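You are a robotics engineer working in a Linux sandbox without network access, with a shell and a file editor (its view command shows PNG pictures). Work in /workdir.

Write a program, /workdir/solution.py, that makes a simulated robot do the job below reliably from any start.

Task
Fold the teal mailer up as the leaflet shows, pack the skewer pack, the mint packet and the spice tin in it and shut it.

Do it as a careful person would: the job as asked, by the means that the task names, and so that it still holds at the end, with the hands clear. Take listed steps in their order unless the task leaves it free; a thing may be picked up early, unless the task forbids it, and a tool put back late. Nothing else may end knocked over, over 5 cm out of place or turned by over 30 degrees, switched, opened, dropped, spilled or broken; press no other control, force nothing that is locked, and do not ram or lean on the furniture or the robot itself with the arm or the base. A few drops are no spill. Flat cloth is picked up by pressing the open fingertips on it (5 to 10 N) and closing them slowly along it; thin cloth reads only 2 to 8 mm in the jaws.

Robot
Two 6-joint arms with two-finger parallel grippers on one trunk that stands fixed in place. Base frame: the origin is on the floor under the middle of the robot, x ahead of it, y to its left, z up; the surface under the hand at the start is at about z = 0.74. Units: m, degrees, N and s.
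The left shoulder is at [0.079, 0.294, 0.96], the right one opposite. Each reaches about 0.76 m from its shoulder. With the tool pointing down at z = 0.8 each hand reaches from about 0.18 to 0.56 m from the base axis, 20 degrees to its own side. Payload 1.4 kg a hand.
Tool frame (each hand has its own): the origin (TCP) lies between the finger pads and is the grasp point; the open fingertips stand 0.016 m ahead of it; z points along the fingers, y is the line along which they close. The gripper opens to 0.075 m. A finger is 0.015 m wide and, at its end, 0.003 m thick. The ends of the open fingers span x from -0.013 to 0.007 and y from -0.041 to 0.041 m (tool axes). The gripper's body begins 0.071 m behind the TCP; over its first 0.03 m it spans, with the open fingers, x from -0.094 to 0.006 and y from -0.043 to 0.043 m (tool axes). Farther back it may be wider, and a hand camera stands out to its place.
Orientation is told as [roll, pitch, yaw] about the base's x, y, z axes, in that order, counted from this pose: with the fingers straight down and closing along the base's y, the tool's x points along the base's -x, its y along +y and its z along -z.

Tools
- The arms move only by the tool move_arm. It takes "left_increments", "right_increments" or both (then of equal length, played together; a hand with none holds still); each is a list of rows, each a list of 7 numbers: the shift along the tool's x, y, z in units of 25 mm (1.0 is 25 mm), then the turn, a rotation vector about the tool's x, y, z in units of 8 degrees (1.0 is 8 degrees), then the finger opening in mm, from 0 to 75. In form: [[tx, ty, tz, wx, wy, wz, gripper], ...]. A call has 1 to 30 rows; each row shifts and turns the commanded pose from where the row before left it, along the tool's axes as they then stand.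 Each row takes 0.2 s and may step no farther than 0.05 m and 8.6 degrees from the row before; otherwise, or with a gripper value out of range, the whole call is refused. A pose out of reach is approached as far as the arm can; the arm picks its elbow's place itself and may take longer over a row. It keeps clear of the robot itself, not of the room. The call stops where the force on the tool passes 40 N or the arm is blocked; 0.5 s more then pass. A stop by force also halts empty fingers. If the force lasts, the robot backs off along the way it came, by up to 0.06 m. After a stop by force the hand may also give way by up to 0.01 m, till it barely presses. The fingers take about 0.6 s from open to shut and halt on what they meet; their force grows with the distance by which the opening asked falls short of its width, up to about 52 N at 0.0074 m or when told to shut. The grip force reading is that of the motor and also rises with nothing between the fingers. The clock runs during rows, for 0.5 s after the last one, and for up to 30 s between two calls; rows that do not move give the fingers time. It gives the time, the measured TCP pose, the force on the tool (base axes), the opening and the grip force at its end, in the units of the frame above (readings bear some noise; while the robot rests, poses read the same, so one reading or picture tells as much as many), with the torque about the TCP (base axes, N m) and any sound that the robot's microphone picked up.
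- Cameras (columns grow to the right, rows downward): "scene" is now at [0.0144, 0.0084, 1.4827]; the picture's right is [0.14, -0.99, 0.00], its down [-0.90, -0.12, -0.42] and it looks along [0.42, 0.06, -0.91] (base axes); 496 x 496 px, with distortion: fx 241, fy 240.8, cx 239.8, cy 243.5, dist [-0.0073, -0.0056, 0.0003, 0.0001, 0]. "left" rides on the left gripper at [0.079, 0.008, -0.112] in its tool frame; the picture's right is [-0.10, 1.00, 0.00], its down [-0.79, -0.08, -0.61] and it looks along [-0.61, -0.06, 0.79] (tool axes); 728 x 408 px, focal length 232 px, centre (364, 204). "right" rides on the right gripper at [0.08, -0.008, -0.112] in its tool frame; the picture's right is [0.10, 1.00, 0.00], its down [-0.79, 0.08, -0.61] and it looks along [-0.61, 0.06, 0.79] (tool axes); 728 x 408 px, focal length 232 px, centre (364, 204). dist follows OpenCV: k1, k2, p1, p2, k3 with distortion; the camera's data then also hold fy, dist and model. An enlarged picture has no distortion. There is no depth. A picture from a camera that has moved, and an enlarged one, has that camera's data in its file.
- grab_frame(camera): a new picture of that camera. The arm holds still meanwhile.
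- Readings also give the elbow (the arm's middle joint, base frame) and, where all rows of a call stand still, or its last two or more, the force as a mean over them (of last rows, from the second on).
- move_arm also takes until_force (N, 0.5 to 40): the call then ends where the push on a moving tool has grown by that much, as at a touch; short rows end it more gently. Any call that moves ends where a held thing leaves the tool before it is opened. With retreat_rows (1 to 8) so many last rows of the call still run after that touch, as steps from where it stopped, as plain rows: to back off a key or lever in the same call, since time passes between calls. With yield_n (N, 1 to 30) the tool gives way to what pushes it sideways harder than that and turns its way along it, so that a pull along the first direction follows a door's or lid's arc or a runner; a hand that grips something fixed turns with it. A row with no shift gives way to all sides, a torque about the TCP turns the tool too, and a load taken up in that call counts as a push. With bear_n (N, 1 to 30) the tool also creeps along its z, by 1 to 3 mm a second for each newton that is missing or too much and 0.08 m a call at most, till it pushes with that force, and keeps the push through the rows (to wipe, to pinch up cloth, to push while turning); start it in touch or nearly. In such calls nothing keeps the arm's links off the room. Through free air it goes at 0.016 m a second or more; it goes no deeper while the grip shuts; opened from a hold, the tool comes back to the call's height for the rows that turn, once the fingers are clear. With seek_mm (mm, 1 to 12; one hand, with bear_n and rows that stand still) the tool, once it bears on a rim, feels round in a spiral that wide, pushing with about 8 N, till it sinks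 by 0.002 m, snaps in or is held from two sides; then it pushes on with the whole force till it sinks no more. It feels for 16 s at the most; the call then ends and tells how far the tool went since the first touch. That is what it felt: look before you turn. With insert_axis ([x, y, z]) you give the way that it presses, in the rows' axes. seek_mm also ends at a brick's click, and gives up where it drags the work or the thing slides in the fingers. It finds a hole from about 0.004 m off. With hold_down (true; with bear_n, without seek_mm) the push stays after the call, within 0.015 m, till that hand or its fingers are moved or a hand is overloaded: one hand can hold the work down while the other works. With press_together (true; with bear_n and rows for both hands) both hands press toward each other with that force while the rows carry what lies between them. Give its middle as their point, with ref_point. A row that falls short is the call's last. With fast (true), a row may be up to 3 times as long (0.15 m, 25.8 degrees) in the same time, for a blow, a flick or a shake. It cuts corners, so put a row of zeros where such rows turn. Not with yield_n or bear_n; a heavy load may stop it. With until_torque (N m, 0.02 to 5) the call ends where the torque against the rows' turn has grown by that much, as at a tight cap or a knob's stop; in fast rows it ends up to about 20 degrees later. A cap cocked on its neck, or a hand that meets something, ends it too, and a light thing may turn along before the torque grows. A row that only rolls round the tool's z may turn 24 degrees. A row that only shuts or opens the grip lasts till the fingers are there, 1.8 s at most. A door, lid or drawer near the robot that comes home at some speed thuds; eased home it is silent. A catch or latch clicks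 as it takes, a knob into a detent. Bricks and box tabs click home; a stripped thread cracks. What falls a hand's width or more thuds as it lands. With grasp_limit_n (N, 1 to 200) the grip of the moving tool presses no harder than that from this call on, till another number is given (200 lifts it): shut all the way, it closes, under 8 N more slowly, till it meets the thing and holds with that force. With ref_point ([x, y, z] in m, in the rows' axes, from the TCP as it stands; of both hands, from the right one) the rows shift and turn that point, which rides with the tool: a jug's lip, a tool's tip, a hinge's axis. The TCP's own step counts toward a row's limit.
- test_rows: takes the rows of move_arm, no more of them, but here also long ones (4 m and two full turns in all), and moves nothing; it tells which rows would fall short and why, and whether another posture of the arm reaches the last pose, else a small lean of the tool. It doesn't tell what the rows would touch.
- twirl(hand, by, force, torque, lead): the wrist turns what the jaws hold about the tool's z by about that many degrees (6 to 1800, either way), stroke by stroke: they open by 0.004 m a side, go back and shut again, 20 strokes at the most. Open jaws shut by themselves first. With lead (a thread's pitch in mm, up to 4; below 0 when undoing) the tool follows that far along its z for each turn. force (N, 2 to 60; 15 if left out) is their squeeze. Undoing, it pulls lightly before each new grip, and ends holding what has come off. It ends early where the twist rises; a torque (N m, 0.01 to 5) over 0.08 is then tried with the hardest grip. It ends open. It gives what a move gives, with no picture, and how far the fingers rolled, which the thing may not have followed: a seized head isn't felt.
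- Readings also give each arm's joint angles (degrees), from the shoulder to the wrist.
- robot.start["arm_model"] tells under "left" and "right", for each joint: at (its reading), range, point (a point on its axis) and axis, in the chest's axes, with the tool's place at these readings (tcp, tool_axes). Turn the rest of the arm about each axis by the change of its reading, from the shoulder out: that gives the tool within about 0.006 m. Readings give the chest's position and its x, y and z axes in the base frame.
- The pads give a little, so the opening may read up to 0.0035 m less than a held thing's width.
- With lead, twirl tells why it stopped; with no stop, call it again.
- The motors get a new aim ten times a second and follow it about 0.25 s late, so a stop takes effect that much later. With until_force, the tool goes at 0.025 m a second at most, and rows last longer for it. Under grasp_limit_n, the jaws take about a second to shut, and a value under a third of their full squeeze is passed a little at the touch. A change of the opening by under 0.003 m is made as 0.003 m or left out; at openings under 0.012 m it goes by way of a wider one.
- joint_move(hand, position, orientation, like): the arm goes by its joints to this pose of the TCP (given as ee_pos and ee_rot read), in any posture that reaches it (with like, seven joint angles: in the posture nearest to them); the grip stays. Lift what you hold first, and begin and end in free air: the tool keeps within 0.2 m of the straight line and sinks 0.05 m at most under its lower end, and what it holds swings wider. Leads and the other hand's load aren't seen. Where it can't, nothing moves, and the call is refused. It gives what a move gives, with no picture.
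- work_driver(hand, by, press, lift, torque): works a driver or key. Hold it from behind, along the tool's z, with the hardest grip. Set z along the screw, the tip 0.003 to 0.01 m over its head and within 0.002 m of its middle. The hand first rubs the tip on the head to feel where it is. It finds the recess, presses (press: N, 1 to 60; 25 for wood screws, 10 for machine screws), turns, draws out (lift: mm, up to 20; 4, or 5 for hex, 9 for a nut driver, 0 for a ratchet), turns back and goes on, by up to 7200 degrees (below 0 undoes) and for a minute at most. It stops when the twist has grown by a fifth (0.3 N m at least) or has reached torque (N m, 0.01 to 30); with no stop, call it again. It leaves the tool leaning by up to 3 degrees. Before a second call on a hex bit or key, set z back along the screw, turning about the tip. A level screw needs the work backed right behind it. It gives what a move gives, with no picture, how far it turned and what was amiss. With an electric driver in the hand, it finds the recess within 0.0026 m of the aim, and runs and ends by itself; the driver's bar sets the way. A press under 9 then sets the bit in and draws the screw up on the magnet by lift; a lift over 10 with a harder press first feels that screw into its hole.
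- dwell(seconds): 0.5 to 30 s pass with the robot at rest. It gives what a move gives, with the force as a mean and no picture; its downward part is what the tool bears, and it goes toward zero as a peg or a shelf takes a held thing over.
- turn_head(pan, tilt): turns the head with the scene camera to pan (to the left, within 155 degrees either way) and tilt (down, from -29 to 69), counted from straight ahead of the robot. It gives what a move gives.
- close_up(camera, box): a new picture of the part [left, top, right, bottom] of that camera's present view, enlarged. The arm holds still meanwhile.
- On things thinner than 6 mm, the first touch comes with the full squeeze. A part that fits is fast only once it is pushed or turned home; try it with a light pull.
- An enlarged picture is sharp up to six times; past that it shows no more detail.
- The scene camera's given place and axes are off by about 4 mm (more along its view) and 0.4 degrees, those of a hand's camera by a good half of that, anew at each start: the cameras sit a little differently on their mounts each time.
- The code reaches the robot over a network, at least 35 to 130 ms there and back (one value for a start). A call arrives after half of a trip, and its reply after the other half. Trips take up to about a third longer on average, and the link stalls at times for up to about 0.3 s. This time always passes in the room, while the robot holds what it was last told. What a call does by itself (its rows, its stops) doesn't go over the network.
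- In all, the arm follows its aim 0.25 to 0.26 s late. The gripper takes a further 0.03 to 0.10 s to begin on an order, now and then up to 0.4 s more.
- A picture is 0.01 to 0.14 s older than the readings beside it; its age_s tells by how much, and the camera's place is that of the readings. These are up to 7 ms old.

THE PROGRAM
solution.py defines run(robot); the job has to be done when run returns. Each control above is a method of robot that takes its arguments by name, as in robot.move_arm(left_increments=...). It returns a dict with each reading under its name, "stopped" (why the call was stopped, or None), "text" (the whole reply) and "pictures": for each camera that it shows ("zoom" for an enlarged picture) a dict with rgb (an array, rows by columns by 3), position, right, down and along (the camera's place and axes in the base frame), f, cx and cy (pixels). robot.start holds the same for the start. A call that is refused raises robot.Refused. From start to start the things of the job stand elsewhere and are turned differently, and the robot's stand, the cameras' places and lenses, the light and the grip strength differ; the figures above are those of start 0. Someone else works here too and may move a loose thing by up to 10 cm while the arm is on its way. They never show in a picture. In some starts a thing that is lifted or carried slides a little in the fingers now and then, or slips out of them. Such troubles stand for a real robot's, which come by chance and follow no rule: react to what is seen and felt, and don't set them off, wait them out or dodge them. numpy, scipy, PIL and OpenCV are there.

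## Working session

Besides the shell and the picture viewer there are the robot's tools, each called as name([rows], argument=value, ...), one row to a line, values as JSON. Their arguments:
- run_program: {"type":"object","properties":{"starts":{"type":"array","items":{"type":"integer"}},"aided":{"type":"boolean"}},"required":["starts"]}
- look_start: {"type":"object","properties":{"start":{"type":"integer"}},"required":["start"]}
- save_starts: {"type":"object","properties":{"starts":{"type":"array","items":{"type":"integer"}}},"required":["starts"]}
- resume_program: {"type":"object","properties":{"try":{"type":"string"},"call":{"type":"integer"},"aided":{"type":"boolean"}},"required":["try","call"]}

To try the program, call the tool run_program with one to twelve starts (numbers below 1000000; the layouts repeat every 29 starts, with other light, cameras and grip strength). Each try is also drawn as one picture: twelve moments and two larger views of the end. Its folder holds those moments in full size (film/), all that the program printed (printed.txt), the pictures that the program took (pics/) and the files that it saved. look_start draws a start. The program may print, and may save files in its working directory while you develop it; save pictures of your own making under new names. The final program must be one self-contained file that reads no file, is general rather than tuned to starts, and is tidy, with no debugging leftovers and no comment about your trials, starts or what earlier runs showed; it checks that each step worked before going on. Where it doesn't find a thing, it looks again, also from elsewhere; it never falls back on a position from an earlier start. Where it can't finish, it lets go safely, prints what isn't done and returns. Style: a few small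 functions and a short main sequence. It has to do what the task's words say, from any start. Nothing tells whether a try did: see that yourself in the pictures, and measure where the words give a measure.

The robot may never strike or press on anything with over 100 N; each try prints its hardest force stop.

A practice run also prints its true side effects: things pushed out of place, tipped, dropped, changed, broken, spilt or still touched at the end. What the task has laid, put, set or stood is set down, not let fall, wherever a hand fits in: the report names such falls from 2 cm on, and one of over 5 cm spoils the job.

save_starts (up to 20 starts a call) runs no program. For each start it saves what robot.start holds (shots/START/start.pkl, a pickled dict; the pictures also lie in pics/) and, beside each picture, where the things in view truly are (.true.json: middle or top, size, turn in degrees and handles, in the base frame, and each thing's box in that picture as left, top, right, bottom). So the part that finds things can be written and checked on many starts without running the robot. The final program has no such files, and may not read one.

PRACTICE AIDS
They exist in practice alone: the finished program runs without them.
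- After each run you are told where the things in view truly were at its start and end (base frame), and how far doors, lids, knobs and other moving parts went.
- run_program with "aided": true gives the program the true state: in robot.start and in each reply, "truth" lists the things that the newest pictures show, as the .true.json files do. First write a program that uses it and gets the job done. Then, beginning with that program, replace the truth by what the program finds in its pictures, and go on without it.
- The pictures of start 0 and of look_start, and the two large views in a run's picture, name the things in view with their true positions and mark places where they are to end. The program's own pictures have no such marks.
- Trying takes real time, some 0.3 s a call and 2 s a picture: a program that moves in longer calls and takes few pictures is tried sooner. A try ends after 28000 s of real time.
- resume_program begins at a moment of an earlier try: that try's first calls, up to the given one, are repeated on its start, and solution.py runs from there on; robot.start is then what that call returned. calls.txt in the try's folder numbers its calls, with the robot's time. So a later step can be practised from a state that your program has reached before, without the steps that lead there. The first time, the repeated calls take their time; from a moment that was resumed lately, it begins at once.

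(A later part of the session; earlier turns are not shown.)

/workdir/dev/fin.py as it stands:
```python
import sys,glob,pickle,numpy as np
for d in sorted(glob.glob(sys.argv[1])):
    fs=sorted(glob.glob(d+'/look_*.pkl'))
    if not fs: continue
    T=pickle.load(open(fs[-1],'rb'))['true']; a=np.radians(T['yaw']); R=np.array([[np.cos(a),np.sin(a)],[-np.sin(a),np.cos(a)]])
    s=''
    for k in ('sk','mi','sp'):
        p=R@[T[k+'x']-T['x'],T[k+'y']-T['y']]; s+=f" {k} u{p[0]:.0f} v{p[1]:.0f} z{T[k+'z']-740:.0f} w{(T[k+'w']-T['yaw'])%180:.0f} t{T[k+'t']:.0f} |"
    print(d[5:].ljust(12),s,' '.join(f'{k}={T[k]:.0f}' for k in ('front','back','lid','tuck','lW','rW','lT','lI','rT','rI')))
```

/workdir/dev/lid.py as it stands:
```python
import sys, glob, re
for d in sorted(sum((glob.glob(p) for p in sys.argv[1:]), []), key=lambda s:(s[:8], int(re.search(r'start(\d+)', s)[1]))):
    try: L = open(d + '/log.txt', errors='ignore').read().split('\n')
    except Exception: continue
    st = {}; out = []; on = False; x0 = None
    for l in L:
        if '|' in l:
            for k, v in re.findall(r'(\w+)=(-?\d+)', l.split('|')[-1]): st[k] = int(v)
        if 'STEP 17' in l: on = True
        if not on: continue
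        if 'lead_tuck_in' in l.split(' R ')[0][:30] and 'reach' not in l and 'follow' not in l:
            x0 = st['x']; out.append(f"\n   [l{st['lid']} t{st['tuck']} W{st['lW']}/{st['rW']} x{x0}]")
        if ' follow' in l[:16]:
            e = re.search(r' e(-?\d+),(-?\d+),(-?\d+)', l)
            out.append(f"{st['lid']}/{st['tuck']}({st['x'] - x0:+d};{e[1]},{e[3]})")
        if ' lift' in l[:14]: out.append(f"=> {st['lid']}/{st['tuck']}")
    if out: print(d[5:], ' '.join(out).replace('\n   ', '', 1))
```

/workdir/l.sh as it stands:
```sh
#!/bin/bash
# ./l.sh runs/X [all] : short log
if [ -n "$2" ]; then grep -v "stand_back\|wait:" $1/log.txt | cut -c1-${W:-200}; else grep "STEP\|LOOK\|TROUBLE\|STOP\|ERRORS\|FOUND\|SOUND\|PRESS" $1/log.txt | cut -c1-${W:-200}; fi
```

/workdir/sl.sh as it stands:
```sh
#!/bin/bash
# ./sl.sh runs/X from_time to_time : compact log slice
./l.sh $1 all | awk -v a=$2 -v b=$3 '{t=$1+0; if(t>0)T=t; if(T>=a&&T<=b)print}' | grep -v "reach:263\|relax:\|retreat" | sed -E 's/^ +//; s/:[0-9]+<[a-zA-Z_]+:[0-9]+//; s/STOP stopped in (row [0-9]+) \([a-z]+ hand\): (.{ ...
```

run_program(starts=[5,9,18,19,20,26,8,16], aided=true)

```text
start 5: the program ran to its end; ended at 1307 s after 822 calls; force stops 1, the hardest at 40 N; side effects: none; picture: runs/098_start5/film.png
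truly, at the start (base frame, m): teal mailer middle [0.432, -0.043, 0.741], turned -80.0 degrees; skewer pack middle [0.382, -0.407, 0.748], turned 131.0 degrees; teal mailer inside top [0.436, -0.042, 0.743], turned -80.0 degrees; mint packet middle [0.415, 0.325, 0.748], turned 6.0 degrees; spice tin middle [0.584, 0.208, 0.748], turned -37.0 degrees; teal mailer front wall middle [0.337, -0.06, 0.741], turned to 0.0 degrees (shut 90.0, open 0.0); teal mailer right front ear middle [0.36, -0.185, 0.741], turned to -0.0 degrees (shut 90.0, open 0.0); teal mailer left front ear middle [0.315, 0.066, 0.741], turned to -0.0 degrees (shut 90.0, open 0.0); teal mailer right outer wall middle [0.457, -0.179, 0.741], turned to 0.0 degrees (shut 90.0, open 0.0); teal mailer left inner wall middle [0.393, 0.17, 0.741], turned to 0.0 degrees (shut 90.0, open 0.0); teal mailer left wall top middle [0.4, 0.132, 0.741], turned to 0.0 degrees (shut 90.0, open 0.0); teal mailer left outer wall middle [0.407, 0.094, 0.741], turned to 0.0 degrees (shut 90.0, open 0.0); teal mailer right wall top middle [0.464, -0.218, 0.741], turned to 0.0 degrees (shut 90.0, open 0.0); teal mailer right inner wall middle [0.47, -0.255, 0.741], turned to 0.0 degrees (shut 90.0, open 0.0); teal mailer right back ear middle [0.549, -0.151, 0.741], turned to 0.0 degrees (shut 90.0, open 0.0); teal mailer back wall middle [0.527, -0.025, 0.741], turned to -0.0 degrees (shut 90.0, open 0.0)
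truly, at the end (base frame, m): teal mailer middle [0.44, 0.001, 0.741], turned -87.0 degrees; skewer pack middle [0.439, -0.001, 0.751], turned -96.0 degrees; teal mailer inside top [0.444, 0.001, 0.743], turned -87.0 degrees; spice tin middle [0.438, 0.0, 0.783], turned -78.0 degrees
truly, parts that move: teal mailer front wall turns from 90 (shut) to 0 (open) degrees: 0 at the start, 0 to 138.6 on the way, 89.3 at the end; teal mailer right front ear turns from 90 (shut) to 0 (open) degrees: -0 at the start, -5.7 to 156.8 on the way, 89.5 at the end; teal mailer left front ear turns from 90 (shut) to 0 (open) degrees: -0 at the start, -5.7 to 155.1 on the way, 89.6 at the end; teal mailer right outer wall turns from 90 (shut) to 0 (open) degrees: 0 at the start, 0 to 90.4 on the way, 89.6 at the end; teal mailer left inner wall turns from 90 (shut) to 0 (open) degrees: 0 at the start, 0 to 111 on the way, 100.6 at the end; teal mailer left wall top turns from 90 (shut) to 0 (open) degrees: 0 at the start, 0 to 80 on the way, 78.7 at the end; teal mailer left outer wall turns from 90 (shut) to 0 (open) degrees: 0 at the start, 0 to 90.8 on the way, 89.7 at the end; teal mailer right wall top turns from 90 (shut) to 0 (open) degrees: 0 at the start, -0.2 to 99.7 on the way, 91.8 at the end
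the spice tin has slipped
the spice tin is not in the mailer
the spice tin has slipped
the spice tin is not in the mailer
The mailer is folded, packed and shut.

start 9: the program ran to its end; ended at 1181 s after 773 calls; force stops 0; side effects: none; picture: runs/098_start9/film.png
truly, at the start (base frame, m): teal mailer middle [0.476, 0.097, 0.741], turned -56.0 degrees; skewer pack middle [0.321, -0.259, 0.748], turned -145.0 degrees; teal mailer inside top [0.479, 0.099, 0.743], turned -56.0 degrees; mint packet middle [0.425, 0.354, 0.748], turned 98.0 degrees; spice tin middle [0.381, 0.456, 0.748], turned 173.0 degrees; teal mailer left inner wall middle [0.354, 0.275, 0.741], turned to 0.0 degrees (shut 90.0, open 0.0); teal mailer left wall top middle [0.376, 0.244, 0.741], turned to 0.0 degrees (shut 90.0, open 0.0); teal mailer left outer wall middle [0.398, 0.212, 0.741], turned to 0.0 degrees (shut 90.0, open 0.0); teal mailer left front ear middle [0.325, 0.148, 0.741], turned to -0.0 degrees (shut 90.0, open 0.0); teal mailer left back ear middle [0.483, 0.256, 0.741], turned to 0.0 degrees (shut 90.0, open 0.0); teal mailer front wall middle [0.396, 0.042, 0.741], turned to 0.0 degrees (shut 90.0, open 0.0); teal mailer right front ear middle [0.468, -0.063, 0.741], turned to 0.0 degrees (shut 90.0, open 0.0); teal mailer back wall middle [0.556, 0.151, 0.741], turned to 0.0 degrees (shut 90.0, open 0.0); teal mailer left lid wing middle [0.568, 0.303, 0.741], turned to 0.0 degrees (shut 90.0, open 0.0); teal mailer right outer wall middle [0.554, -0.018, 0.741], turned to 0.0 degrees (shut 90.0, open 0.0); teal mailer lid middle [0.635, 0.205, 0.741], turned to 0.0 degrees (shut 90.0, open 0.0)
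truly, at the end (base frame, m): teal mailer middle [0.439, -0.005, 0.741], turned -88.0 degrees; skewer pack middle [0.439, -0.01, 0.751], turned -96.0 degrees; teal mailer inside top [0.443, -0.005, 0.743], turned -88.0 degrees
truly, parts that move: teal mailer left inner wall turns from 90 (shut) to 0 (open) degrees: 0 at the start, 0 to 109.9 on the way, 99.7 at the end; teal mailer left wall top turns from 90 (shut) to 0 (open) degrees: 0 at the start, -0.1 to 87.3 on the way, 79.6 at the end; teal mailer left outer wall turns from 90 (shut) to 0 (open) degrees: 0 at the start, -0.2 to 91 on the way, 89.7 at the end; teal mailer left front ear turns from 90 (shut) to 0 (open) degrees: -0 at the start, -11 to 158.6 on the way, 89.6 at the end; teal mailer left back ear turns from 90 (shut) to 0 (open) degrees: 0 at the start, -15.7 to 157.1 on the way, 89.6 at the end; teal mailer front wall turns from 90 (shut) to 0 (open) degrees: 0 at the start, -0.1 to 141.6 on the way, 89.3 at the end; teal mailer right front ear turns from 90 (shut) to 0 (open) degrees: 0 at the start, -11 to 157.3 on the way, 89.5 at the end; teal mailer back wall turns from 90 (shut) to 0 (open) degrees: 0 at the start, -0.1 to 143.4 on the way, 91.1 at the end
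The mailer is folded, packed and shut.

start 18: the program ran to its end; ended at 1263 s after 821 calls; force stops 0; side effects: none; picture: runs/098_start18/film.png
truly, at the start (base frame, m): teal mailer middle [0.5, 0.148, 0.741], turned 125.0 degrees; skewer pack middle [0.452, -0.221, 0.748], turned 52.0 degrees; teal mailer inside top [0.496, 0.146, 0.743], turned 125.0 degrees; mint packet middle [0.634, 0.36, 0.748], turned 46.0 degrees; spice tin middle [0.283, 0.408, 0.748], turned 171.0 degrees; teal mailer tuck flap middle [0.267, -0.016, 0.741], turned to -0.0 degrees (shut 90.0, open 0.0); teal mailer lid middle [0.342, 0.037, 0.741], turned to -0.0 degrees (shut 90.0, open 0.0); teal mailer right lid wing middle [0.274, 0.134, 0.741], turned to 0.0 degrees (shut 90.0, open 0.0); teal mailer right inner wall middle [0.375, 0.325, 0.741], turned to 0.0 degrees (shut 90.0, open 0.0); teal mailer left lid wing middle [0.411, -0.06, 0.741], turned to 0.0 degrees (shut 90.0, open 0.0); teal mailer right back ear middle [0.348, 0.197, 0.741], turned to 0.0 degrees (shut 90.0, open 0.0); teal mailer right wall top middle [0.397, 0.294, 0.741], turned to 0.0 degrees (shut 90.0, open 0.0); teal mailer back wall middle [0.42, 0.092, 0.741], turned to -0.0 degrees (shut 90.0, open 0.0); teal mailer right outer wall middle [0.42, 0.262, 0.741], turned to 0.0 degrees (shut 90.0, open 0.0); teal mailer left back ear middle [0.495, -0.011, 0.741], turned to 0.0 degrees (shut 90.0, open 0.0); teal mailer right front ear middle [0.504, 0.308, 0.741], turned to -0.0 degrees (shut 90.0, open 0.0)
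truly, at the end (base frame, m): teal mailer middle [0.434, -0.005, 0.741], turned -93.0 degrees; skewer pack middle [0.433, -0.002, 0.751], turned 78.0 degrees; teal mailer inside top [0.438, -0.005, 0.743], turned -93.0 degrees
truly, parts that move: teal mailer tuck flap turns from 90 (shut) to 0 (open) degrees: -0 at the start, -0.3 to 141.4 on the way, 88.4 at the end; teal mailer lid turns from 90 (shut) to 0 (open) degrees: -0 at the start, -9 to 91.2 on the way, 91.2 at the end; teal mailer right lid wing turns from 90 (shut) to 0 (open) degrees: 0 at the start, -0.1 to 153.8 on the way, 89.2 at the end; teal mailer right inner wall turns from 90 (shut) to 0 (open) degrees: 0 at the start, -0.1 to 107.9 on the way, 89.1 at the end; teal mailer left lid wing turns from 90 (shut) to 0 (open) degrees: 0 at the start, -1.8 to 152.6 on the way, 89.2 at the end; teal mailer right back ear turns from 90 (shut) to 0 (open) degrees: 0 at the start, -17.1 to 156.6 on the way, 89.6 at the end; teal mailer right wall top turns from 90 (shut) to 0 (open) degrees: 0 at the start, -0.2 to 99.6 on the way, 90.3 at the end; teal mailer back wall turns from 90 (shut) to 0 (open) degrees: -0 at the start, -0.1 to 143.9 on the way, 91 at the end
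The mailer is folded, packed and shut.

start 19: the program ran to its end; ended at 1133 s after 728 calls; force stops 0; side effects: none; picture: runs/098_start19/film.png
truly, at the start (base frame, m): teal mailer middle [0.341, 0.009, 0.741], turned -105.0 degrees; skewer pack middle [0.365, -0.492, 0.748], turned -23.0 degrees; teal mailer inside top [0.345, 0.008, 0.743], turned -105.0 degrees; mint packet middle [0.313, 0.397, 0.748], turned 26.0 degrees; spice tin middle [0.238, 0.261, 0.748], turned 14.0 degrees; teal mailer right outer wall middle [0.306, -0.126, 0.741], turned to 0.0 degrees (shut 90.0, open 0.0); teal mailer right wall top middle [0.296, -0.163, 0.741], turned to 0.0 degrees (shut 90.0, open 0.0); teal mailer right inner wall middle [0.286, -0.2, 0.741], turned to 0.0 degrees (shut 90.0, open 0.0); teal mailer right back ear middle [0.401, -0.139, 0.741], turned to 0.0 degrees (shut 90.0, open 0.0); teal mailer right front ear middle [0.216, -0.091, 0.741], turned to -0.0 degrees (shut 90.0, open 0.0); teal mailer left front ear middle [0.281, 0.156, 0.741], turned to -0.0 degrees (shut 90.0, open 0.0); teal mailer left outer wall middle [0.376, 0.143, 0.741], turned to 0.0 degrees (shut 90.0, open 0.0); teal mailer left wall top middle [0.386, 0.181, 0.741], turned to 0.0 degrees (shut 90.0, open 0.0); teal mailer left inner wall middle [0.396, 0.218, 0.741], turned to 0.0 degrees (shut 90.0, open 0.0); teal mailer back wall middle [0.435, -0.016, 0.741], turned to -0.0 degrees (shut 90.0, open 0.0); teal mailer front wall middle [0.247, 0.033, 0.741], turned to 0.0 degrees (shut 90.0, open 0.0)
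truly, at the end (base frame, m): teal mailer middle [0.425, 0.011, 0.741], turned -89.0 degrees; skewer pack middle [0.423, 0.005, 0.751], turned 82.0 degrees; teal mailer inside top [0.429, 0.011, 0.743], turned -89.0 degrees; linen caddy middle [0.405, 0.785, 0.76], turned -90.0 degrees
truly, parts that move: teal mailer right outer wall turns from 90 (shut) to 0 (open) degrees: 0 at the start, 0 to 90.4 on the way, 89.7 at the end; teal mailer right wall top turns from 90 (shut) to 0 (open) degrees: 0 at the start, -0.1 to 99.5 on the way, 82.6 at the end; teal mailer right inner wall turns from 90 (shut) to 0 (open) degrees: 0 at the start, 0 to 109.3 on the way, 96.8 at the end; teal mailer right back ear turns from 90 (shut) to 0 (open) degrees: 0 at the start, -12.3 to 155.5 on the way, 89.6 at the end; teal mailer right front ear turns from 90 (shut) to 0 (open) degrees: -0 at the start, -13 to 158 on the way, 89.6 at the end; teal mailer left front ear turns from 90 (shut) to 0 (open) degrees: -0 at the start, -13 to 157.1 on the way, 89.6 at the end; teal mailer left outer wall turns from 90 (shut) to 0 (open) degrees: 0 at the start, 0 to 90.8 on the way, 89.7 at the end; teal mailer left wall top turns from 90 (shut) to 0 (open) degrees: 0 at the start, 0 to 84.7 on the way, 83 at the end
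The mailer is folded, packed and shut.

start 20: the program ran to its end; ended at 1500 s after 934 calls; force stops 0; side effects: none; picture: runs/098_start20/film.png
truly, at the start (base frame, m): teal mailer middle [0.445, 0.09, 0.741], turned 33.0 degrees; skewer pack middle [0.363, -0.249, 0.748], turned -176.0 degrees; teal mailer inside top [0.442, 0.094, 0.743], turned 33.0 degrees; mint packet middle [0.613, 0.369, 0.748], turned -121.0 degrees; spice tin middle [0.453, 0.491, 0.748], turned -149.0 degrees; teal mailer left inner wall middle [0.262, -0.026, 0.741], turned to 0.0 degrees (shut 90.0, open 0.0); teal mailer left wall top middle [0.295, -0.005, 0.741], turned to 0.0 degrees (shut 90.0, open 0.0); teal mailer left outer wall middle [0.327, 0.015, 0.741], turned to 0.0 degrees (shut 90.0, open 0.0); teal mailer left front ear middle [0.388, -0.059, 0.741], turned to -0.0 degrees (shut 90.0, open 0.0); teal mailer left back ear middle [0.286, 0.102, 0.741], turned to 0.0 degrees (shut 90.0, open 0.0); teal mailer left lid wing middle [0.241, 0.189, 0.741], turned to 0.0 degrees (shut 90.0, open 0.0); teal mailer front wall middle [0.497, 0.009, 0.741], turned to 0.0 degrees (shut 90.0, open 0.0); teal mailer back wall middle [0.392, 0.172, 0.741], turned to -0.0 degrees (shut 90.0, open 0.0); teal mailer tuck flap middle [0.292, 0.33, 0.741], turned to -0.0 degrees (shut 90.0, open 0.0); teal mailer lid middle [0.341, 0.252, 0.741], turned to -0.0 degrees (shut 90.0, open 0.0); teal mailer right lid wing middle [0.441, 0.317, 0.741], turned to 0.0 degrees (shut 90.0, open 0.0)
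truly, at the end (base frame, m): teal mailer middle [0.432, 0.008, 0.741], turned -89.0 degrees; skewer pack middle [0.43, 0.011, 0.751], turned -98.0 degrees; teal mailer inside top [0.436, 0.009, 0.743], turned -89.0 degrees
truly, parts that move: teal mailer left inner wall turns from 90 (shut) to 0 (open) degrees: 0 at the start, 0 to 110.4 on the way, 99.9 at the end; teal mailer left wall top turns from 90 (shut) to 0 (open) degrees: 0 at the start, -0.1 to 87.9 on the way, 79.5 at the end; teal mailer left outer wall turns from 90 (shut) to 0 (open) degrees: 0 at the start, -0.1 to 91 on the way, 89.7 at the end; teal mailer left front ear turns from 90 (shut) to 0 (open) degrees: -0 at the start, -7.7 to 155.1 on the way, 89.6 at the end; teal mailer left back ear turns from 90 (shut) to 0 (open) degrees: 0 at the start, -19.3 to 156.5 on the way, 89.6 at the end; teal mailer left lid wing turns from 90 (shut) to 0 (open) degrees: 0 at the start, 0 to 152.7 on the way, 89.5 at the end; teal mailer front wall turns from 90 (shut) to 0 (open) degrees: 0 at the start, -0.1 to 140 on the way, 89.3 at the end; teal mailer back wall turns from 90 (shut) to 0 (open) degrees: -0 at the start, -0 to 144.9 on the way, 90.8 at the end
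the lid is not shut
the lid is not shut
The mailer is folded, packed and shut.

start 26: the program ran to its end; ended at 1104 s after 730 calls; force stops 2, the hardest at 40 N; side effects: none; picture: runs/098_start26/film.png
truly, at the start (base frame, m): teal mailer middle [0.374, 0.104, 0.741], turned -96.0 degrees; skewer pack middle [0.479, -0.351, 0.748], turned -166.0 degrees; teal mailer inside top [0.378, 0.104, 0.743], turned -96.0 degrees; mint packet middle [0.492, 0.422, 0.748], turned -38.0 degrees; spice tin middle [0.256, 0.413, 0.748], turned -87.0 degrees; teal mailer right front ear middle [0.265, -0.012, 0.741], turned to -0.0 degrees (shut 90.0, open 0.0); teal mailer left front ear middle [0.292, 0.241, 0.741], turned to -0.0 degrees (shut 90.0, open 0.0); teal mailer right outer wall middle [0.359, -0.034, 0.741], turned to 0.0 degrees (shut 90.0, open 0.0); teal mailer right wall top middle [0.355, -0.073, 0.741], turned to 0.0 degrees (shut 90.0, open 0.0); teal mailer right inner wall middle [0.351, -0.111, 0.741], turned to 0.0 degrees (shut 90.0, open 0.0); teal mailer left wall top middle [0.393, 0.281, 0.741], turned to 0.0 degrees (shut 90.0, open 0.0); teal mailer left outer wall middle [0.389, 0.242, 0.741], turned to 0.0 degrees (shut 90.0, open 0.0); teal mailer left inner wall middle [0.397, 0.319, 0.741], turned to 0.0 degrees (shut 90.0, open 0.0); teal mailer front wall middle [0.278, 0.115, 0.741], turned to 0.0 degrees (shut 90.0, open 0.0); teal mailer right back ear middle [0.455, -0.033, 0.741], turned to 0.0 degrees (shut 90.0, open 0.0); teal mailer left back ear middle [0.483, 0.221, 0.741], turned to 0.0 degrees (shut 90.0, open 0.0)
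truly, at the end (base frame, m): teal mailer middle [0.427, 0.005, 0.741], turned -91.0 degrees; skewer pack middle [0.425, 0.003, 0.751], turned -100.0 degrees; teal mailer inside top [0.431, 0.005, 0.743], turned -91.0 degrees
truly, parts that move: teal mailer right front ear turns from 90 (shut) to 0 (open) degrees: -0 at the start, -13.5 to 158.7 on the way, 89.5 at the end; teal mailer left front ear turns from 90 (shut) to 0 (open) degrees: -0 at the start, -13.5 to 157.3 on the way, 89.6 at the end; teal mailer right outer wall turns from 90 (shut) to 0 (open) degrees: 0 at the start, 0 to 90.4 on the way, 89.6 at the end; teal mailer right wall top turns from 90 (shut) to 0 (open) degrees: 0 at the start, 0 to 99.6 on the way, 92.6 at the end; teal mailer right inner wall turns from 90 (shut) to 0 (open) degrees: 0 at the start, -0.1 to 109.5 on the way, 86.8 at the end; teal mailer left wall top turns from 90 (shut) to 0 (open) degrees: 0 at the start, 0 to 85.9 on the way, 79.9 at the end; teal mailer left outer wall turns from 90 (shut) to 0 (open) degrees: 0 at the start, 0 to 90.9 on the way, 89.7 at the end; teal mailer left inner wall turns from 90 (shut) to 0 (open) degrees: 0 at the start, 0 to 113.6 on the way, 99.4 at the end
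The mailer is folded, packed and shut.

start 8: the program ran to its end; ended at 1240 s after 771 calls; force stops 0; side effects: none; picture: runs/098_start8/film.png
truly, at the start (base frame, m): teal mailer middle [0.453, -0.005, 0.741], turned 149.0 degrees; skewer pack middle [0.468, -0.474, 0.748], turned -124.0 degrees; teal mailer inside top [0.451, -0.009, 0.743], turned 149.0 degrees; mint packet middle [0.613, 0.247, 0.748], turned 177.0 degrees; spice tin middle [0.495, 0.312, 0.748], turned -79.0 degrees; teal mailer lid middle [0.353, -0.169, 0.741], turned to -0.0 degrees (shut 90.0, open 0.0); teal mailer tuck flap middle [0.305, -0.248, 0.741], turned to -0.0 degrees (shut 90.0, open 0.0); teal mailer back wall middle [0.402, -0.088, 0.741], turned to -0.0 degrees (shut 90.0, open 0.0); teal mailer left lid wing middle [0.454, -0.231, 0.741], turned to 0.0 degrees (shut 90.0, open 0.0); teal mailer right wall top middle [0.302, 0.088, 0.741], turned to -0.0 degrees (shut 90.0, open 0.0); teal mailer right lid wing middle [0.251, -0.108, 0.741], turned to 0.0 degrees (shut 90.0, open 0.0); teal mailer right inner wall middle [0.269, 0.108, 0.741], turned to -0.0 degrees (shut 90.0, open 0.0); teal mailer right outer wall middle [0.335, 0.067, 0.741], turned to -0.0 degrees (shut 90.0, open 0.0); teal mailer right front ear middle [0.394, 0.143, 0.741], turned to -0.0 degrees (shut 90.0, open 0.0); teal mailer left back ear middle [0.512, -0.153, 0.741], turned to 0.0 degrees (shut 90.0, open 0.0); teal mailer right back ear middle [0.294, -0.02, 0.741], turned to 0.0 degrees (shut 90.0, open 0.0)
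truly, at the end (base frame, m): teal mailer middle [0.43, 0.0, 0.741], turned -89.0 degrees; skewer pack middle [0.43, 0.0, 0.751], turned -98.0 degrees; teal mailer inside top [0.434, 0.0, 0.743], turned -89.0 degrees; mint packet middle [0.431, -0.003, 0.767], turned 100.0 degrees
truly, parts that move: teal mailer lid turns from 90 (shut) to 0 (open) degrees: -0 at the start, -12.4 to 91.2 on the way, 90.8 at the end; teal mailer tuck flap turns from 90 (shut) to 0 (open) degrees: -0 at the start, -0 to 139.3 on the way, 88.5 at the end; teal mailer back wall turns from 90 (shut) to 0 (open) degrees: -0 at the start, -0 to 144.2 on the way, 91.1 at the end; teal mailer left lid wing turns from 90 (shut) to 0 (open) degrees: 0 at the start, 0 to 155.2 on the way, 90.8 at the end; teal mailer right wall top turns from 90 (shut) to 0 (open) degrees: -0 at the start, -0.1 to 99.8 on the way, 92.7 at the end; teal mailer right lid wing turns from 90 (shut) to 0 (open) degrees: 0 at the start, 0 to 153.6 on the way, 89.2 at the end; teal mailer right inner wall turns from 90 (shut) to 0 (open) degrees: -0 at the start, -0.1 to 113.1 on the way, 86.7 at the end; teal mailer right outer wall turns from 90 (shut) to 0 (open) degrees: -0 at the start, -0 to 90.4 on the way, 89.6 at the end
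The mailer is folded, packed and shut.

start 16: the program ran to its end; ended at 1218 s after 759 calls; force stops 0; side effects: none; picture: runs/098_start16/film.png
truly, at the start (base frame, m): teal mailer middle [0.472, -0.024, 0.741], turned 42.0 degrees; skewer pack middle [0.516, -0.322, 0.748], turned -108.0 degrees; teal mailer inside top [0.469, -0.021, 0.743], turned 42.0 degrees; mint packet middle [0.367, 0.411, 0.748], turned 164.0 degrees; spice tin middle [0.514, 0.338, 0.748], turned -128.0 degrees; teal mailer lid middle [0.342, 0.119, 0.741], turned to -0.0 degrees (shut 90.0, open 0.0); teal mailer right lid wing middle [0.429, 0.199, 0.741], turned to 0.0 degrees (shut 90.0, open 0.0); teal mailer tuck flap middle [0.28, 0.186, 0.741], turned to -0.0 degrees (shut 90.0, open 0.0); teal mailer back wall middle [0.406, 0.048, 0.741], turned to -0.0 degrees (shut 90.0, open 0.0); teal mailer right back ear middle [0.501, 0.133, 0.741], turned to 0.0 degrees (shut 90.0, open 0.0); teal mailer left lid wing middle [0.254, 0.039, 0.741], turned to 0.0 degrees (shut 90.0, open 0.0); teal mailer left back ear middle [0.313, -0.039, 0.741], turned to 0.0 degrees (shut 90.0, open 0.0); teal mailer right outer wall middle [0.574, 0.07, 0.741], turned to 0.0 degrees (shut 90.0, open 0.0); teal mailer right wall top middle [0.603, 0.097, 0.741], turned to 0.0 degrees (shut 90.0, open 0.0); teal mailer right inner wall middle [0.631, 0.122, 0.741], turned to 0.0 degrees (shut 90.0, open 0.0); teal mailer left outer wall middle [0.369, -0.117, 0.741], turned to 0.0 degrees (shut 90.0, open 0.0)
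truly, at the end (base frame, m): teal mailer middle [0.424, -0.001, 0.741], turned -91.0 degrees; skewer pack middle [0.423, -0.004, 0.751], turned -99.0 degrees; teal mailer inside top [0.428, -0.001, 0.743], turned -91.0 degrees
truly, parts that move: teal mailer lid turns from 90 (shut) to 0 (open) degrees: -0 at the start, -11.4 to 91.2 on the way, 91.2 at the end; teal mailer right lid wing turns from 90 (shut) to 0 (open) degrees: 0 at the start, 0 to 156.2 on the way, 89.9 at the end; teal mailer tuck flap turns from 90 (shut) to 0 (open) degrees: -0 at the start, -0 to 139.3 on the way, 88.4 at the end; teal mailer back wall turns from 90 (shut) to 0 (open) degrees: -0 at the start, -0.1 to 144.9 on the way, 91 at the end; teal mailer right back ear turns from 90 (shut) to 0 (open) degrees: 0 at the start, -19.5 to 156 on the way, 89.6 at the end; teal mailer left lid wing turns from 90 (shut) to 0 (open) degrees: 0 at the start, 0 to 147 on the way, 89.2 at the end; teal mailer left back ear turns from 90 (shut) to 0 (open) degrees: 0 at the start, -19.5 to 155.1 on the way, 89.6 at the end; teal mailer right outer wall turns from 90 (shut) to 0 (open) degrees: 0 at the start, 0 to 90.4 on the way, 89.6 at the end
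The mailer is folded, packed and shut.
```

```bash
cd /workdir; python3 dev/fin.py 'runs/098*' | cut -c1-220; python3 dev/lid.py 'runs/098*' | grep -v "^   \[l[0-9-]* t[0-9]* W[0-9/]* x[0-9]*\] $" | cut -c1-200; W=150 ./sl.sh runs/098_start20 $(($(grep -a "STEP 17" runs/098_start20/log.txt | cut -d' ' -f1)+38)) 1500 | grep -v "reach\|swing\|ease L\|let_up" | sed 's/ q[-0-9,]* sent[-0-9,]*//' | head -50
```

```text
098_start16   sk u-1 v-3 z11 w82 t0 | mi u4 v2 z27 w99 t0 | sp u2 v-1 z43 w101 t0 | front=89 back=91 lid=91 tuck=88 lW=89 rW=90 lT=88 lI=92 rT=93 rI=87
098_start18   sk u-1 v3 z11 w81 t0 | mi u1 v-3 z27 w100 t0 | sp u-0 v2 z43 w99 t0 | front=89 back=91 lid=91 tuck=88 lW=89 rW=89 lT=80 lI=100 rT=90 rI=89
098_start19   sk u-2 v-6 z11 w81 t0 | mi u1 v8 z27 w102 t0 | sp u-3 v0 z43 w99 t0 | front=89 back=91 lid=91 tuck=88 lW=89 rW=90 lT=83 lI=96 rT=83 rI=97
098_start20   sk u-2 v3 z11 w81 t0 | mi u3 v3 z27 w97 t0 | sp u-3 v-3 z43 w100 t0 | front=89 back=91 lid=91 tuck=88 lW=90 rW=90 lT=80 lI=100 rT=84 rI=96
098_start26   sk u-2 v-2 z11 w81 t0 | mi u4 v0 z27 w99 t0 | sp u2 v0 z43 w101 t0 | front=89 back=91 lid=91 tuck=88 lW=93 rW=91 lT=80 lI=99 rT=93 rI=87
098_start5    sk u-1 v-2 z11 w81 t0 | mi u-1 v3 z27 w100 t0 | sp u-2 v-1 z43 w99 t0 | front=89 back=91 lid=91 tuck=88 lW=91 rW=89 lT=79 lI=101 rT=92 rI=88
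098_start8    sk u0 v0 z11 w81 t0 | mi u1 v-3 z27 w99 t0 | sp u-3 v-3 z43 w99 t0 | front=89 back=91 lid=91 tuck=88 lW=91 rW=89 lT=89 lI=91 rT=93 rI=87
098_start9    sk u-0 v-5 z11 w82 t0 | mi u-1 v3 z27 w100 t0 | sp u-2 v3 z43 w100 t0 | front=89 back=91 lid=91 tuck=88 lW=90 rW=89 lT=80 lI=100 rT=89 rI=90
098_start5 [l2 t58 W91/89 x445] 
   [l2 t58 W91/89 x445] 10/109(+0;1,-3) 7/124(+0;8,4) 
   [l7 t126 W91/89 x445] 11/136(+0;7,-1) 11/136(+0;8,0) 22/136(+0;13,7) 36/136(+0;8,7) 55/131(+0;4,5) 65/123(+0;3,4) 
   [l65 t123 W91/89 x445]
098_start8 [l2 t63 W91/89 x437] 
   [l2 t63 W91/89 x437] 8/103(+0;3,1) 6/127(+0;9,3) 
   [l6 t127 W91/89 x437] 10/139(+0;10,-4) 17/139(+0;17,6) 29/139(-6;11,12) 47/134(-6;5,13) 65/124(-4;0,1) 
   [l65 t124 W91/89 x433]
098_start9 [l-1 t64 W90/89 x441] 
   [l-1 t64 W90/89 x441] 8/104(+0;3,0) 8/127(+0;8,2) 
   [l6 t124 W90/89 x441] 10/134(+0;8,0) 10/134(+0;6,-1) 16/134(+0;16,11) 30/132(+0;11,16) 48/127(+0;5,14) 62/119(+2;2,7) 
   [l66 t116 W90/89 x443]
098_start16 [l2 t64 W87/90 x430] 
   [l2 t64 W87/90 x430] 12/105(+0;4,0) 7/129(+0;10,1) 
   [l7 t124 W87/90 x430] 11/139(+0;14,-1) 11/139(+0;10,-1) 20/139(+0;17,10) 38/134(+0;8,12) 59/128(+0;0,6) 73/118(+0;-1,0) 
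   [l73 t118 W89/90 x430]
098_start18 [l1 t66 W87/88 x438] 
   [l1 t66 W87/88 x438] 12/101(+0;4,6) 8/125(+0;8,5) 
   [l8 t123 W87/88 x438] 12/141(+0;14,0) 20/141(+0;20,10) 41/136(+0;9,10) 61/131(+0;4,6) 68/124(+0;4,8) 
   [l72 t122 W89/88 x438]
098_start19 [l1 t60 W86/90 x434] 
   [l1 t60 W86/90 x434] 12/105(+0;5,2) 6/127(+0;3,-4) 
   [l6 t127 W86/90 x434] 12/141(+0;14,0) 19/141(+0;21,12) 38/136(+0;11,12) 58/130(+0;5,9) 71/119(+0;2,3) 
   [l73 t119 W88/90 x434]
098_start20 [l1 t66 W90/90 x442] 
   [l1 t66 W90/90 x442] 8/104(+0;2,-1) 4/127(+0;8,3) 
   [l4 t129 W90/90 x442] 8/143(+0;7,-10) 15/143(+0;14,3) 25/143(-12;7,9) 37/143(-12;8,15) 48/140(-12;8,12) 
   [l52 t140 W90/90 x430] => 53/75 => 53/75 => 55/69 => 55/69 
   [l55 t69 W90/90 x431] 51/94(+0;-6,-8) 49/119(+0;-3,-7) 
   [l47 t117 W90/90 x431] 50/134(+2;2,-3) 50/131(+2;1,-4) 53/124(+2;-3,-5) 64/119(+2;-1,-3) 70/112(+4;0,-1) 
   [l70 t112 W90/90 x435]
098_start26 [l-1 t64 W93/91 x440] 
   [l-1 t64 W93/91 x440] 9/106(+0;2,1) 6/133(+0;8,0) 
   [l6 t127 W93/91 x440] 10/141(+0;8,-4) 17/141(+0;16,7) 27/141(-11;8,15) 39/141(-11;8,21) 57/137(-11;4,10) 
   [l61 t137 W93/91 x429]
1302 follow R p0,-17,139 e7,-2,9 w33 F7,6,3 | lid=25 x=430 y=-2 skx=429 mix=434 miw=98 spx=429
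1304 follow R p-12,-17,126 e8,-2,15 w33 F6,6,4 | lid=37
1306 follow R p-20,-16,109 e8,-1,12 w37 F0,1,7 | lid=48 tuck=140
1307 insist R p-23,-17,103 e5,-2,6 w38 F1,0,8 | lid=52
1308 shut_lid:1664 R p-30,-15,104 e14,-7,7 w44 F-4,-8,2 | lid=55 tuck=126
1310 shut_lid:1664 R p-39,-12,98 e13,-4,6 w59 F8,5,1 | lid=58 tuck=111 x=427 y=0 skx=426 mix=431 spx=426
1311 shut_lid:1664 R p-45,-11,92 e14,-3,5 w74 F9,6,2 | lid=60 tuck=98 sky=4
1312 shut_lid:1664 R p-52,-11,76 e10,-3,1 w74 F2,0,6 | lid=76 tuck=85
1313 shut_lid:1664 R p-54,-11,68 e8,-3,-3 w74 F2,0,8 | lid=83 tuck=72
1314 shut_lid:1664 R p-55,-11,65 e7,-3,-6 w74 F2,2,14 | front=91 lid=85 tuck=67
1326 ease R p-53,-11,66 e9,-3,-5 w74 F1,0,1 |
1328 shut_lid:1667 R p-84,-155,227 e-2,3,6 w74 F5,5,4 | lid=53 tuck=75
1332 stand_by L p-36,216,143 e4,1,3 w0 F7,3,0 R p-46,-217,136 e-6,-2,-4 w0 F2,0,3 |
1344 stand_by L p-37,215,143 e3,0,3 w0 F5,3,0 R p-37,-214,146 e3,1,6 w0 F-1,1,-4 |
1348 LOOK check_lid:1684 [422.2  -4.7   0.2] d-5,-5,0 front=91 back=89 lid=66(53) tuck=80(75) lFE=90 lBE=90 lW=87(90) lO=89 lT=92(80) lI=88(100) rFE=9
TROUBLE the lid is not shut check_lid:1685
1351 in_place L p-272,534,222 e-1,-1,2 w14 F3,1,-3 |
1357 in_place R p-282,-532,226 e0,-1,7 w14 F0,0,0 |
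1359 ease R p-281,-531,259 e-1,0,0 w14 F-4,4,-4 |
1364 stand_by L p-47,216,133 e-7,1,-7 w0 F-6,-2,0 R p-44,-213,139 e-4,2,-1 w0 F-6,1,0 |
1364 LOOK shut_lid:1659 [422.4  -4.9   0.3] d-5,-5,0 front=92 back=89 lid=68(53) tuck=80(75) lFE=90 lBE=90 lW=86(90) lO=89 lT=92(80) lI=88(100) rFE=90
1369 shut_lid:1662 R p-38,-5,120 e2,3,3 w48 F-5,-7,-2 | lid=57 tuck=81 x=431 y=8 yaw=-1 skx=429 sky=10 skw=-100 mix=434 miy=10 miw=96 spx=428 spy=5
1371 shut_lid:1664 R p-49,-8,92 e0,0,0 w48 F2,1,4 | lid=74
1372 shut_lid:1664 R p-53,-8,89 e4,0,2 w60 F8,7,0 |
1374 shut_lid:1664 R p-61,-8,82 e3,0,0 w74 F8,6,-2 | lid=78 spw=99
1375 shut_lid:1664 R p-64,-8,71 e2,0,2 w74 F1,0,7 | lid=84 tuck=72
1376 shut_lid:1664 R p-65,-8,67 e2,0,1 w74 F0,-1,10 | tuck=64
1377 shut_lid:1664 R p-66,-8,65 e1,0,-1 w74 F0,-1,16 | lid=86 tuck=57
1388 ease R p-64,-8,66 e3,0,0 w74 F-2,-3,4 |
1391 shut_lid:1667 R p-87,-156,225 e0,2,9 w74 F3,4,4 | lid=55 tuck=69
1395 stand_by L p-39,214,137 e1,-1,-3 w0 F5,3,1 R p-44,-216,138 e-4,-1,-2 w0 F0,1,4 |
1404 stand_by L p-40,214,136 e0,-1,-4 w0 F3,2,1 R p-37,-213,146 e3,2,6 w0 F0,2,-5 |
1408 LOOK check_lid:1684 [422.9   0.5  -1.2] d-8,-7,0 front=92 back=90 lid=59(55) tuck=103(69) lFE=91 lBE=90 lW=84(90) lO=88 lT=90(80) lI=88(100) rFE=
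TROUBLE the lid is not shut check_lid:1685
1411 in_place L p-287,521,220 e-1,-1,0 w14 F1,0,-3 |
1416 in_place R p-268,-543,227 e0,1,8 w14 F2,-1,-3 |
1418 ease R p-267,-541,259 e0,2,0 w14 F-2,7,-5 |
1424 stand_by L p-47,216,135 e-7,1,-5 w0 F-6,-2,-1 R p-48,-215,134 e-8,0,-6 w0 F-6,1,-1 |
1424 LOOK shut_lid:1659 [422.9   1.2  -1.2] d-8,-7,0 front=92 back=90 lid=59(55) tuck=102(69) lFE=91 lBE=90 lW=84(90) lO=88 lT=90(80) lI=88(100) rFE=8
1428 hold_down L p-28,158,151 e1,2,-1 w40 F-1,0,3 |
1434 press L p-32,98,74 e-3,1,-5 w40 F0,0,13 |
1434 LOOK lead_tuck_in [422.8   1.2  -1.2] d-8,-7,0 front=92 back=90 lid=59(55) tuck=100(69) lFE=91 lBE=90 lW=83(90) lO=89 lT=90(80
1439 lead_tuck_in R p-42,-7,146 e4,8,1 w60 F-6,-7,-2 |
1444 follow R p-23,-19,132 e-6,-4,-8 w60 F6,8,0 | lid=51 tuck=94
1446 follow R p-1,-19,125 e-3,-4,-7 w54 F-13,-10,-2 | lid=49 tuck=119
1447 insist R p-1,-18,128 e-3,-3,-4 w54 F-13,-10,0 | lid=47 tuck=117
1448 insist R p0,-19,129 e-3,-4,-3 w54 F-5,-1,1 |
1450 follow R p-6,-17,123 e2,-2,-3 w33 F11,8,2 | lid=50 tuck=134 x=433 mix=436 spx=430
1451 follow R p-7,-17,123 e1,-2,-4 w33 F10,8,1 | tuck=131
1456 follow R p-15,-16,121 e-3,-1,-5 w33 F7,9,1 | lid=53 tuck=124
```

```bash
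cd /workdir; t=$(grep -a "STEP 13" runs/098_start5/log.txt | cut -d' ' -f1); W=150 ./sl.sh runs/098_start5 $t $((t+135)) | grep -v "swing\|stand_back\|LOOK\|ease" | sed 's/ q[-0-9,]* sent[-0-9,]*//' | head -40; grep -a "STOP" runs/098_start{5,26}/log.txt | grep -av "left the tool" | cut -c1-210
```

```text
868 STEP 13 pack the spice tin
874 fetch L p12,507,86 e1,-1,1 w75 F-9,-6,0 |
875 reach L p8,504,27 e-3,-3,0 w75 F0,1,3 |
876 reach L p8,507,25 e-2,0,-2 w75 F-9,-6,1 |
877 reach L p13,507,28 e2,0,1 w75 F-9,-6,1 |
878 reach L p14,510,29 e3,3,2 w75 F8,5,-2 |
878 reach L p11,507,27 e1,0,0 w75 F9,5,-4 |
880 reach L p11,508,6 e0,0,1 w75 F0,1,4 |
882 in_place L p11,506,4 e0,-1,-1 w55 F1,2,4 |
885 fetch L p6,422,42 e21,197,0 w34 F0,0,0 | spx=453 spy=493 spw=-37  STOP stopped in row
889 fetch L p-20,225,37 e-5,0,-5 w0 F-8,1,0 |
TROUBLE the spice tin has slipped fetch
892 in_place L p-20,224,38 e-5,-1,-4 w14 F-8,2,1 |
897 in_place R p-295,-545,225 e0,0,0 w59 F-1,0,1 |
TROUBLE the spice tin is not in the mailer check_packed:1548
909 in_place L p-292,535,222 e1,-1,3 w28 F3,5,2 |
915 in_place R p-291,-545,215 e2,-1,-4 w73 F0,1,2 |
921 FOUND spice tin [450.2 492.5 142.6]
925 fetch L p8,492,78 e-6,-1,-7 w74 F-9,-6,0 |
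927 reach L p8,492,23 e-6,-1,-4 w74 F0,0,4 |
928 reach L p12,493,24 e-2,0,-3 w74 F1,1,-5 |
928 reach L p15,495,30 e1,2,3 w74 F-2,-2,-5 |
929 reach L p17,496,30 e3,3,3 w74 F0,0,3 |
930 reach L p14,494,25 e0,1,-2 w74 F-2,0,2 |
931 reach L p15,494,7 e1,1,2 w74 F1,1,3 |
932 reach L p14,494,3 e0,1,-2 w74 F-4,-1,3 |
933 reach L p14,494,4 e0,1,-1 w74 F5,4,-4 |
936 in_place L p11,492,4 e-3,-1,-1 w55 F3,2,1 |
939 fetch L p4,414,41 e19,189,-1 w29 F1,0,0 | spx=457 spy=484  STOP stopped in row 6 (lef
943 fetch L p-15,224,42 e0,-1,0 w0 F-6,1,1 |
TROUBLE the spice tin has slipped fetch
945 in_place L p-17,224,42 e-2,-1,0 w14 F-6,1,2 |
951 in_place R p-292,-545,212 e0,0,0 w73 F0,0,1 |
TROUBLE the spice tin is not in the mailer check_packed:1548
962 in_place L p-292,534,225 e1,-2,5 w28 F3,5,1 |
968 in_place R p-293,-546,216 e1,-2,-3 w73 F-2,-1,3 |
974 FOUND spice tin [454.7 482.9 142.3]
979 fetch L p14,481,83 e-5,-3,-2 w75 F-9,-4,0 |
980 reach L p13,481,26 e-5,-2,-1 w75 F2,0,3 |
981 reach L p21,485,27 e2,2,0 w75 F1,2,4 |
runs/098_start5/log.txt:  761 press_home:1400<lock_side:1414 R p17,-100,14 e-1,3,-3 w29 F2,2,-2 | rT=93 rI=87 x=446 SOUND click, click STOP stopped in row 5 (right hand): the force on the tool passed its limit 
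runs/098_start26/log.txt:  606 press_home:1400<lock_side:1414 L p21,103,15 e3,-1,-3 w16 F6,-4,0 | front=87 lT=80 lI=100 x=442 SOUND click, click STOP stopped in row 5 (right hand): the force on the tool passed 
runs/098_start26/log.txt:  699 press_home:1400<lock_side:1414 R p21,-100,16 e3,3,-2 w15 F5,3,0 | rT=94 rI=86 SOUND click, click STOP stopped in row 6 (left hand): the force on the tool passed its limit at 40 N 
```

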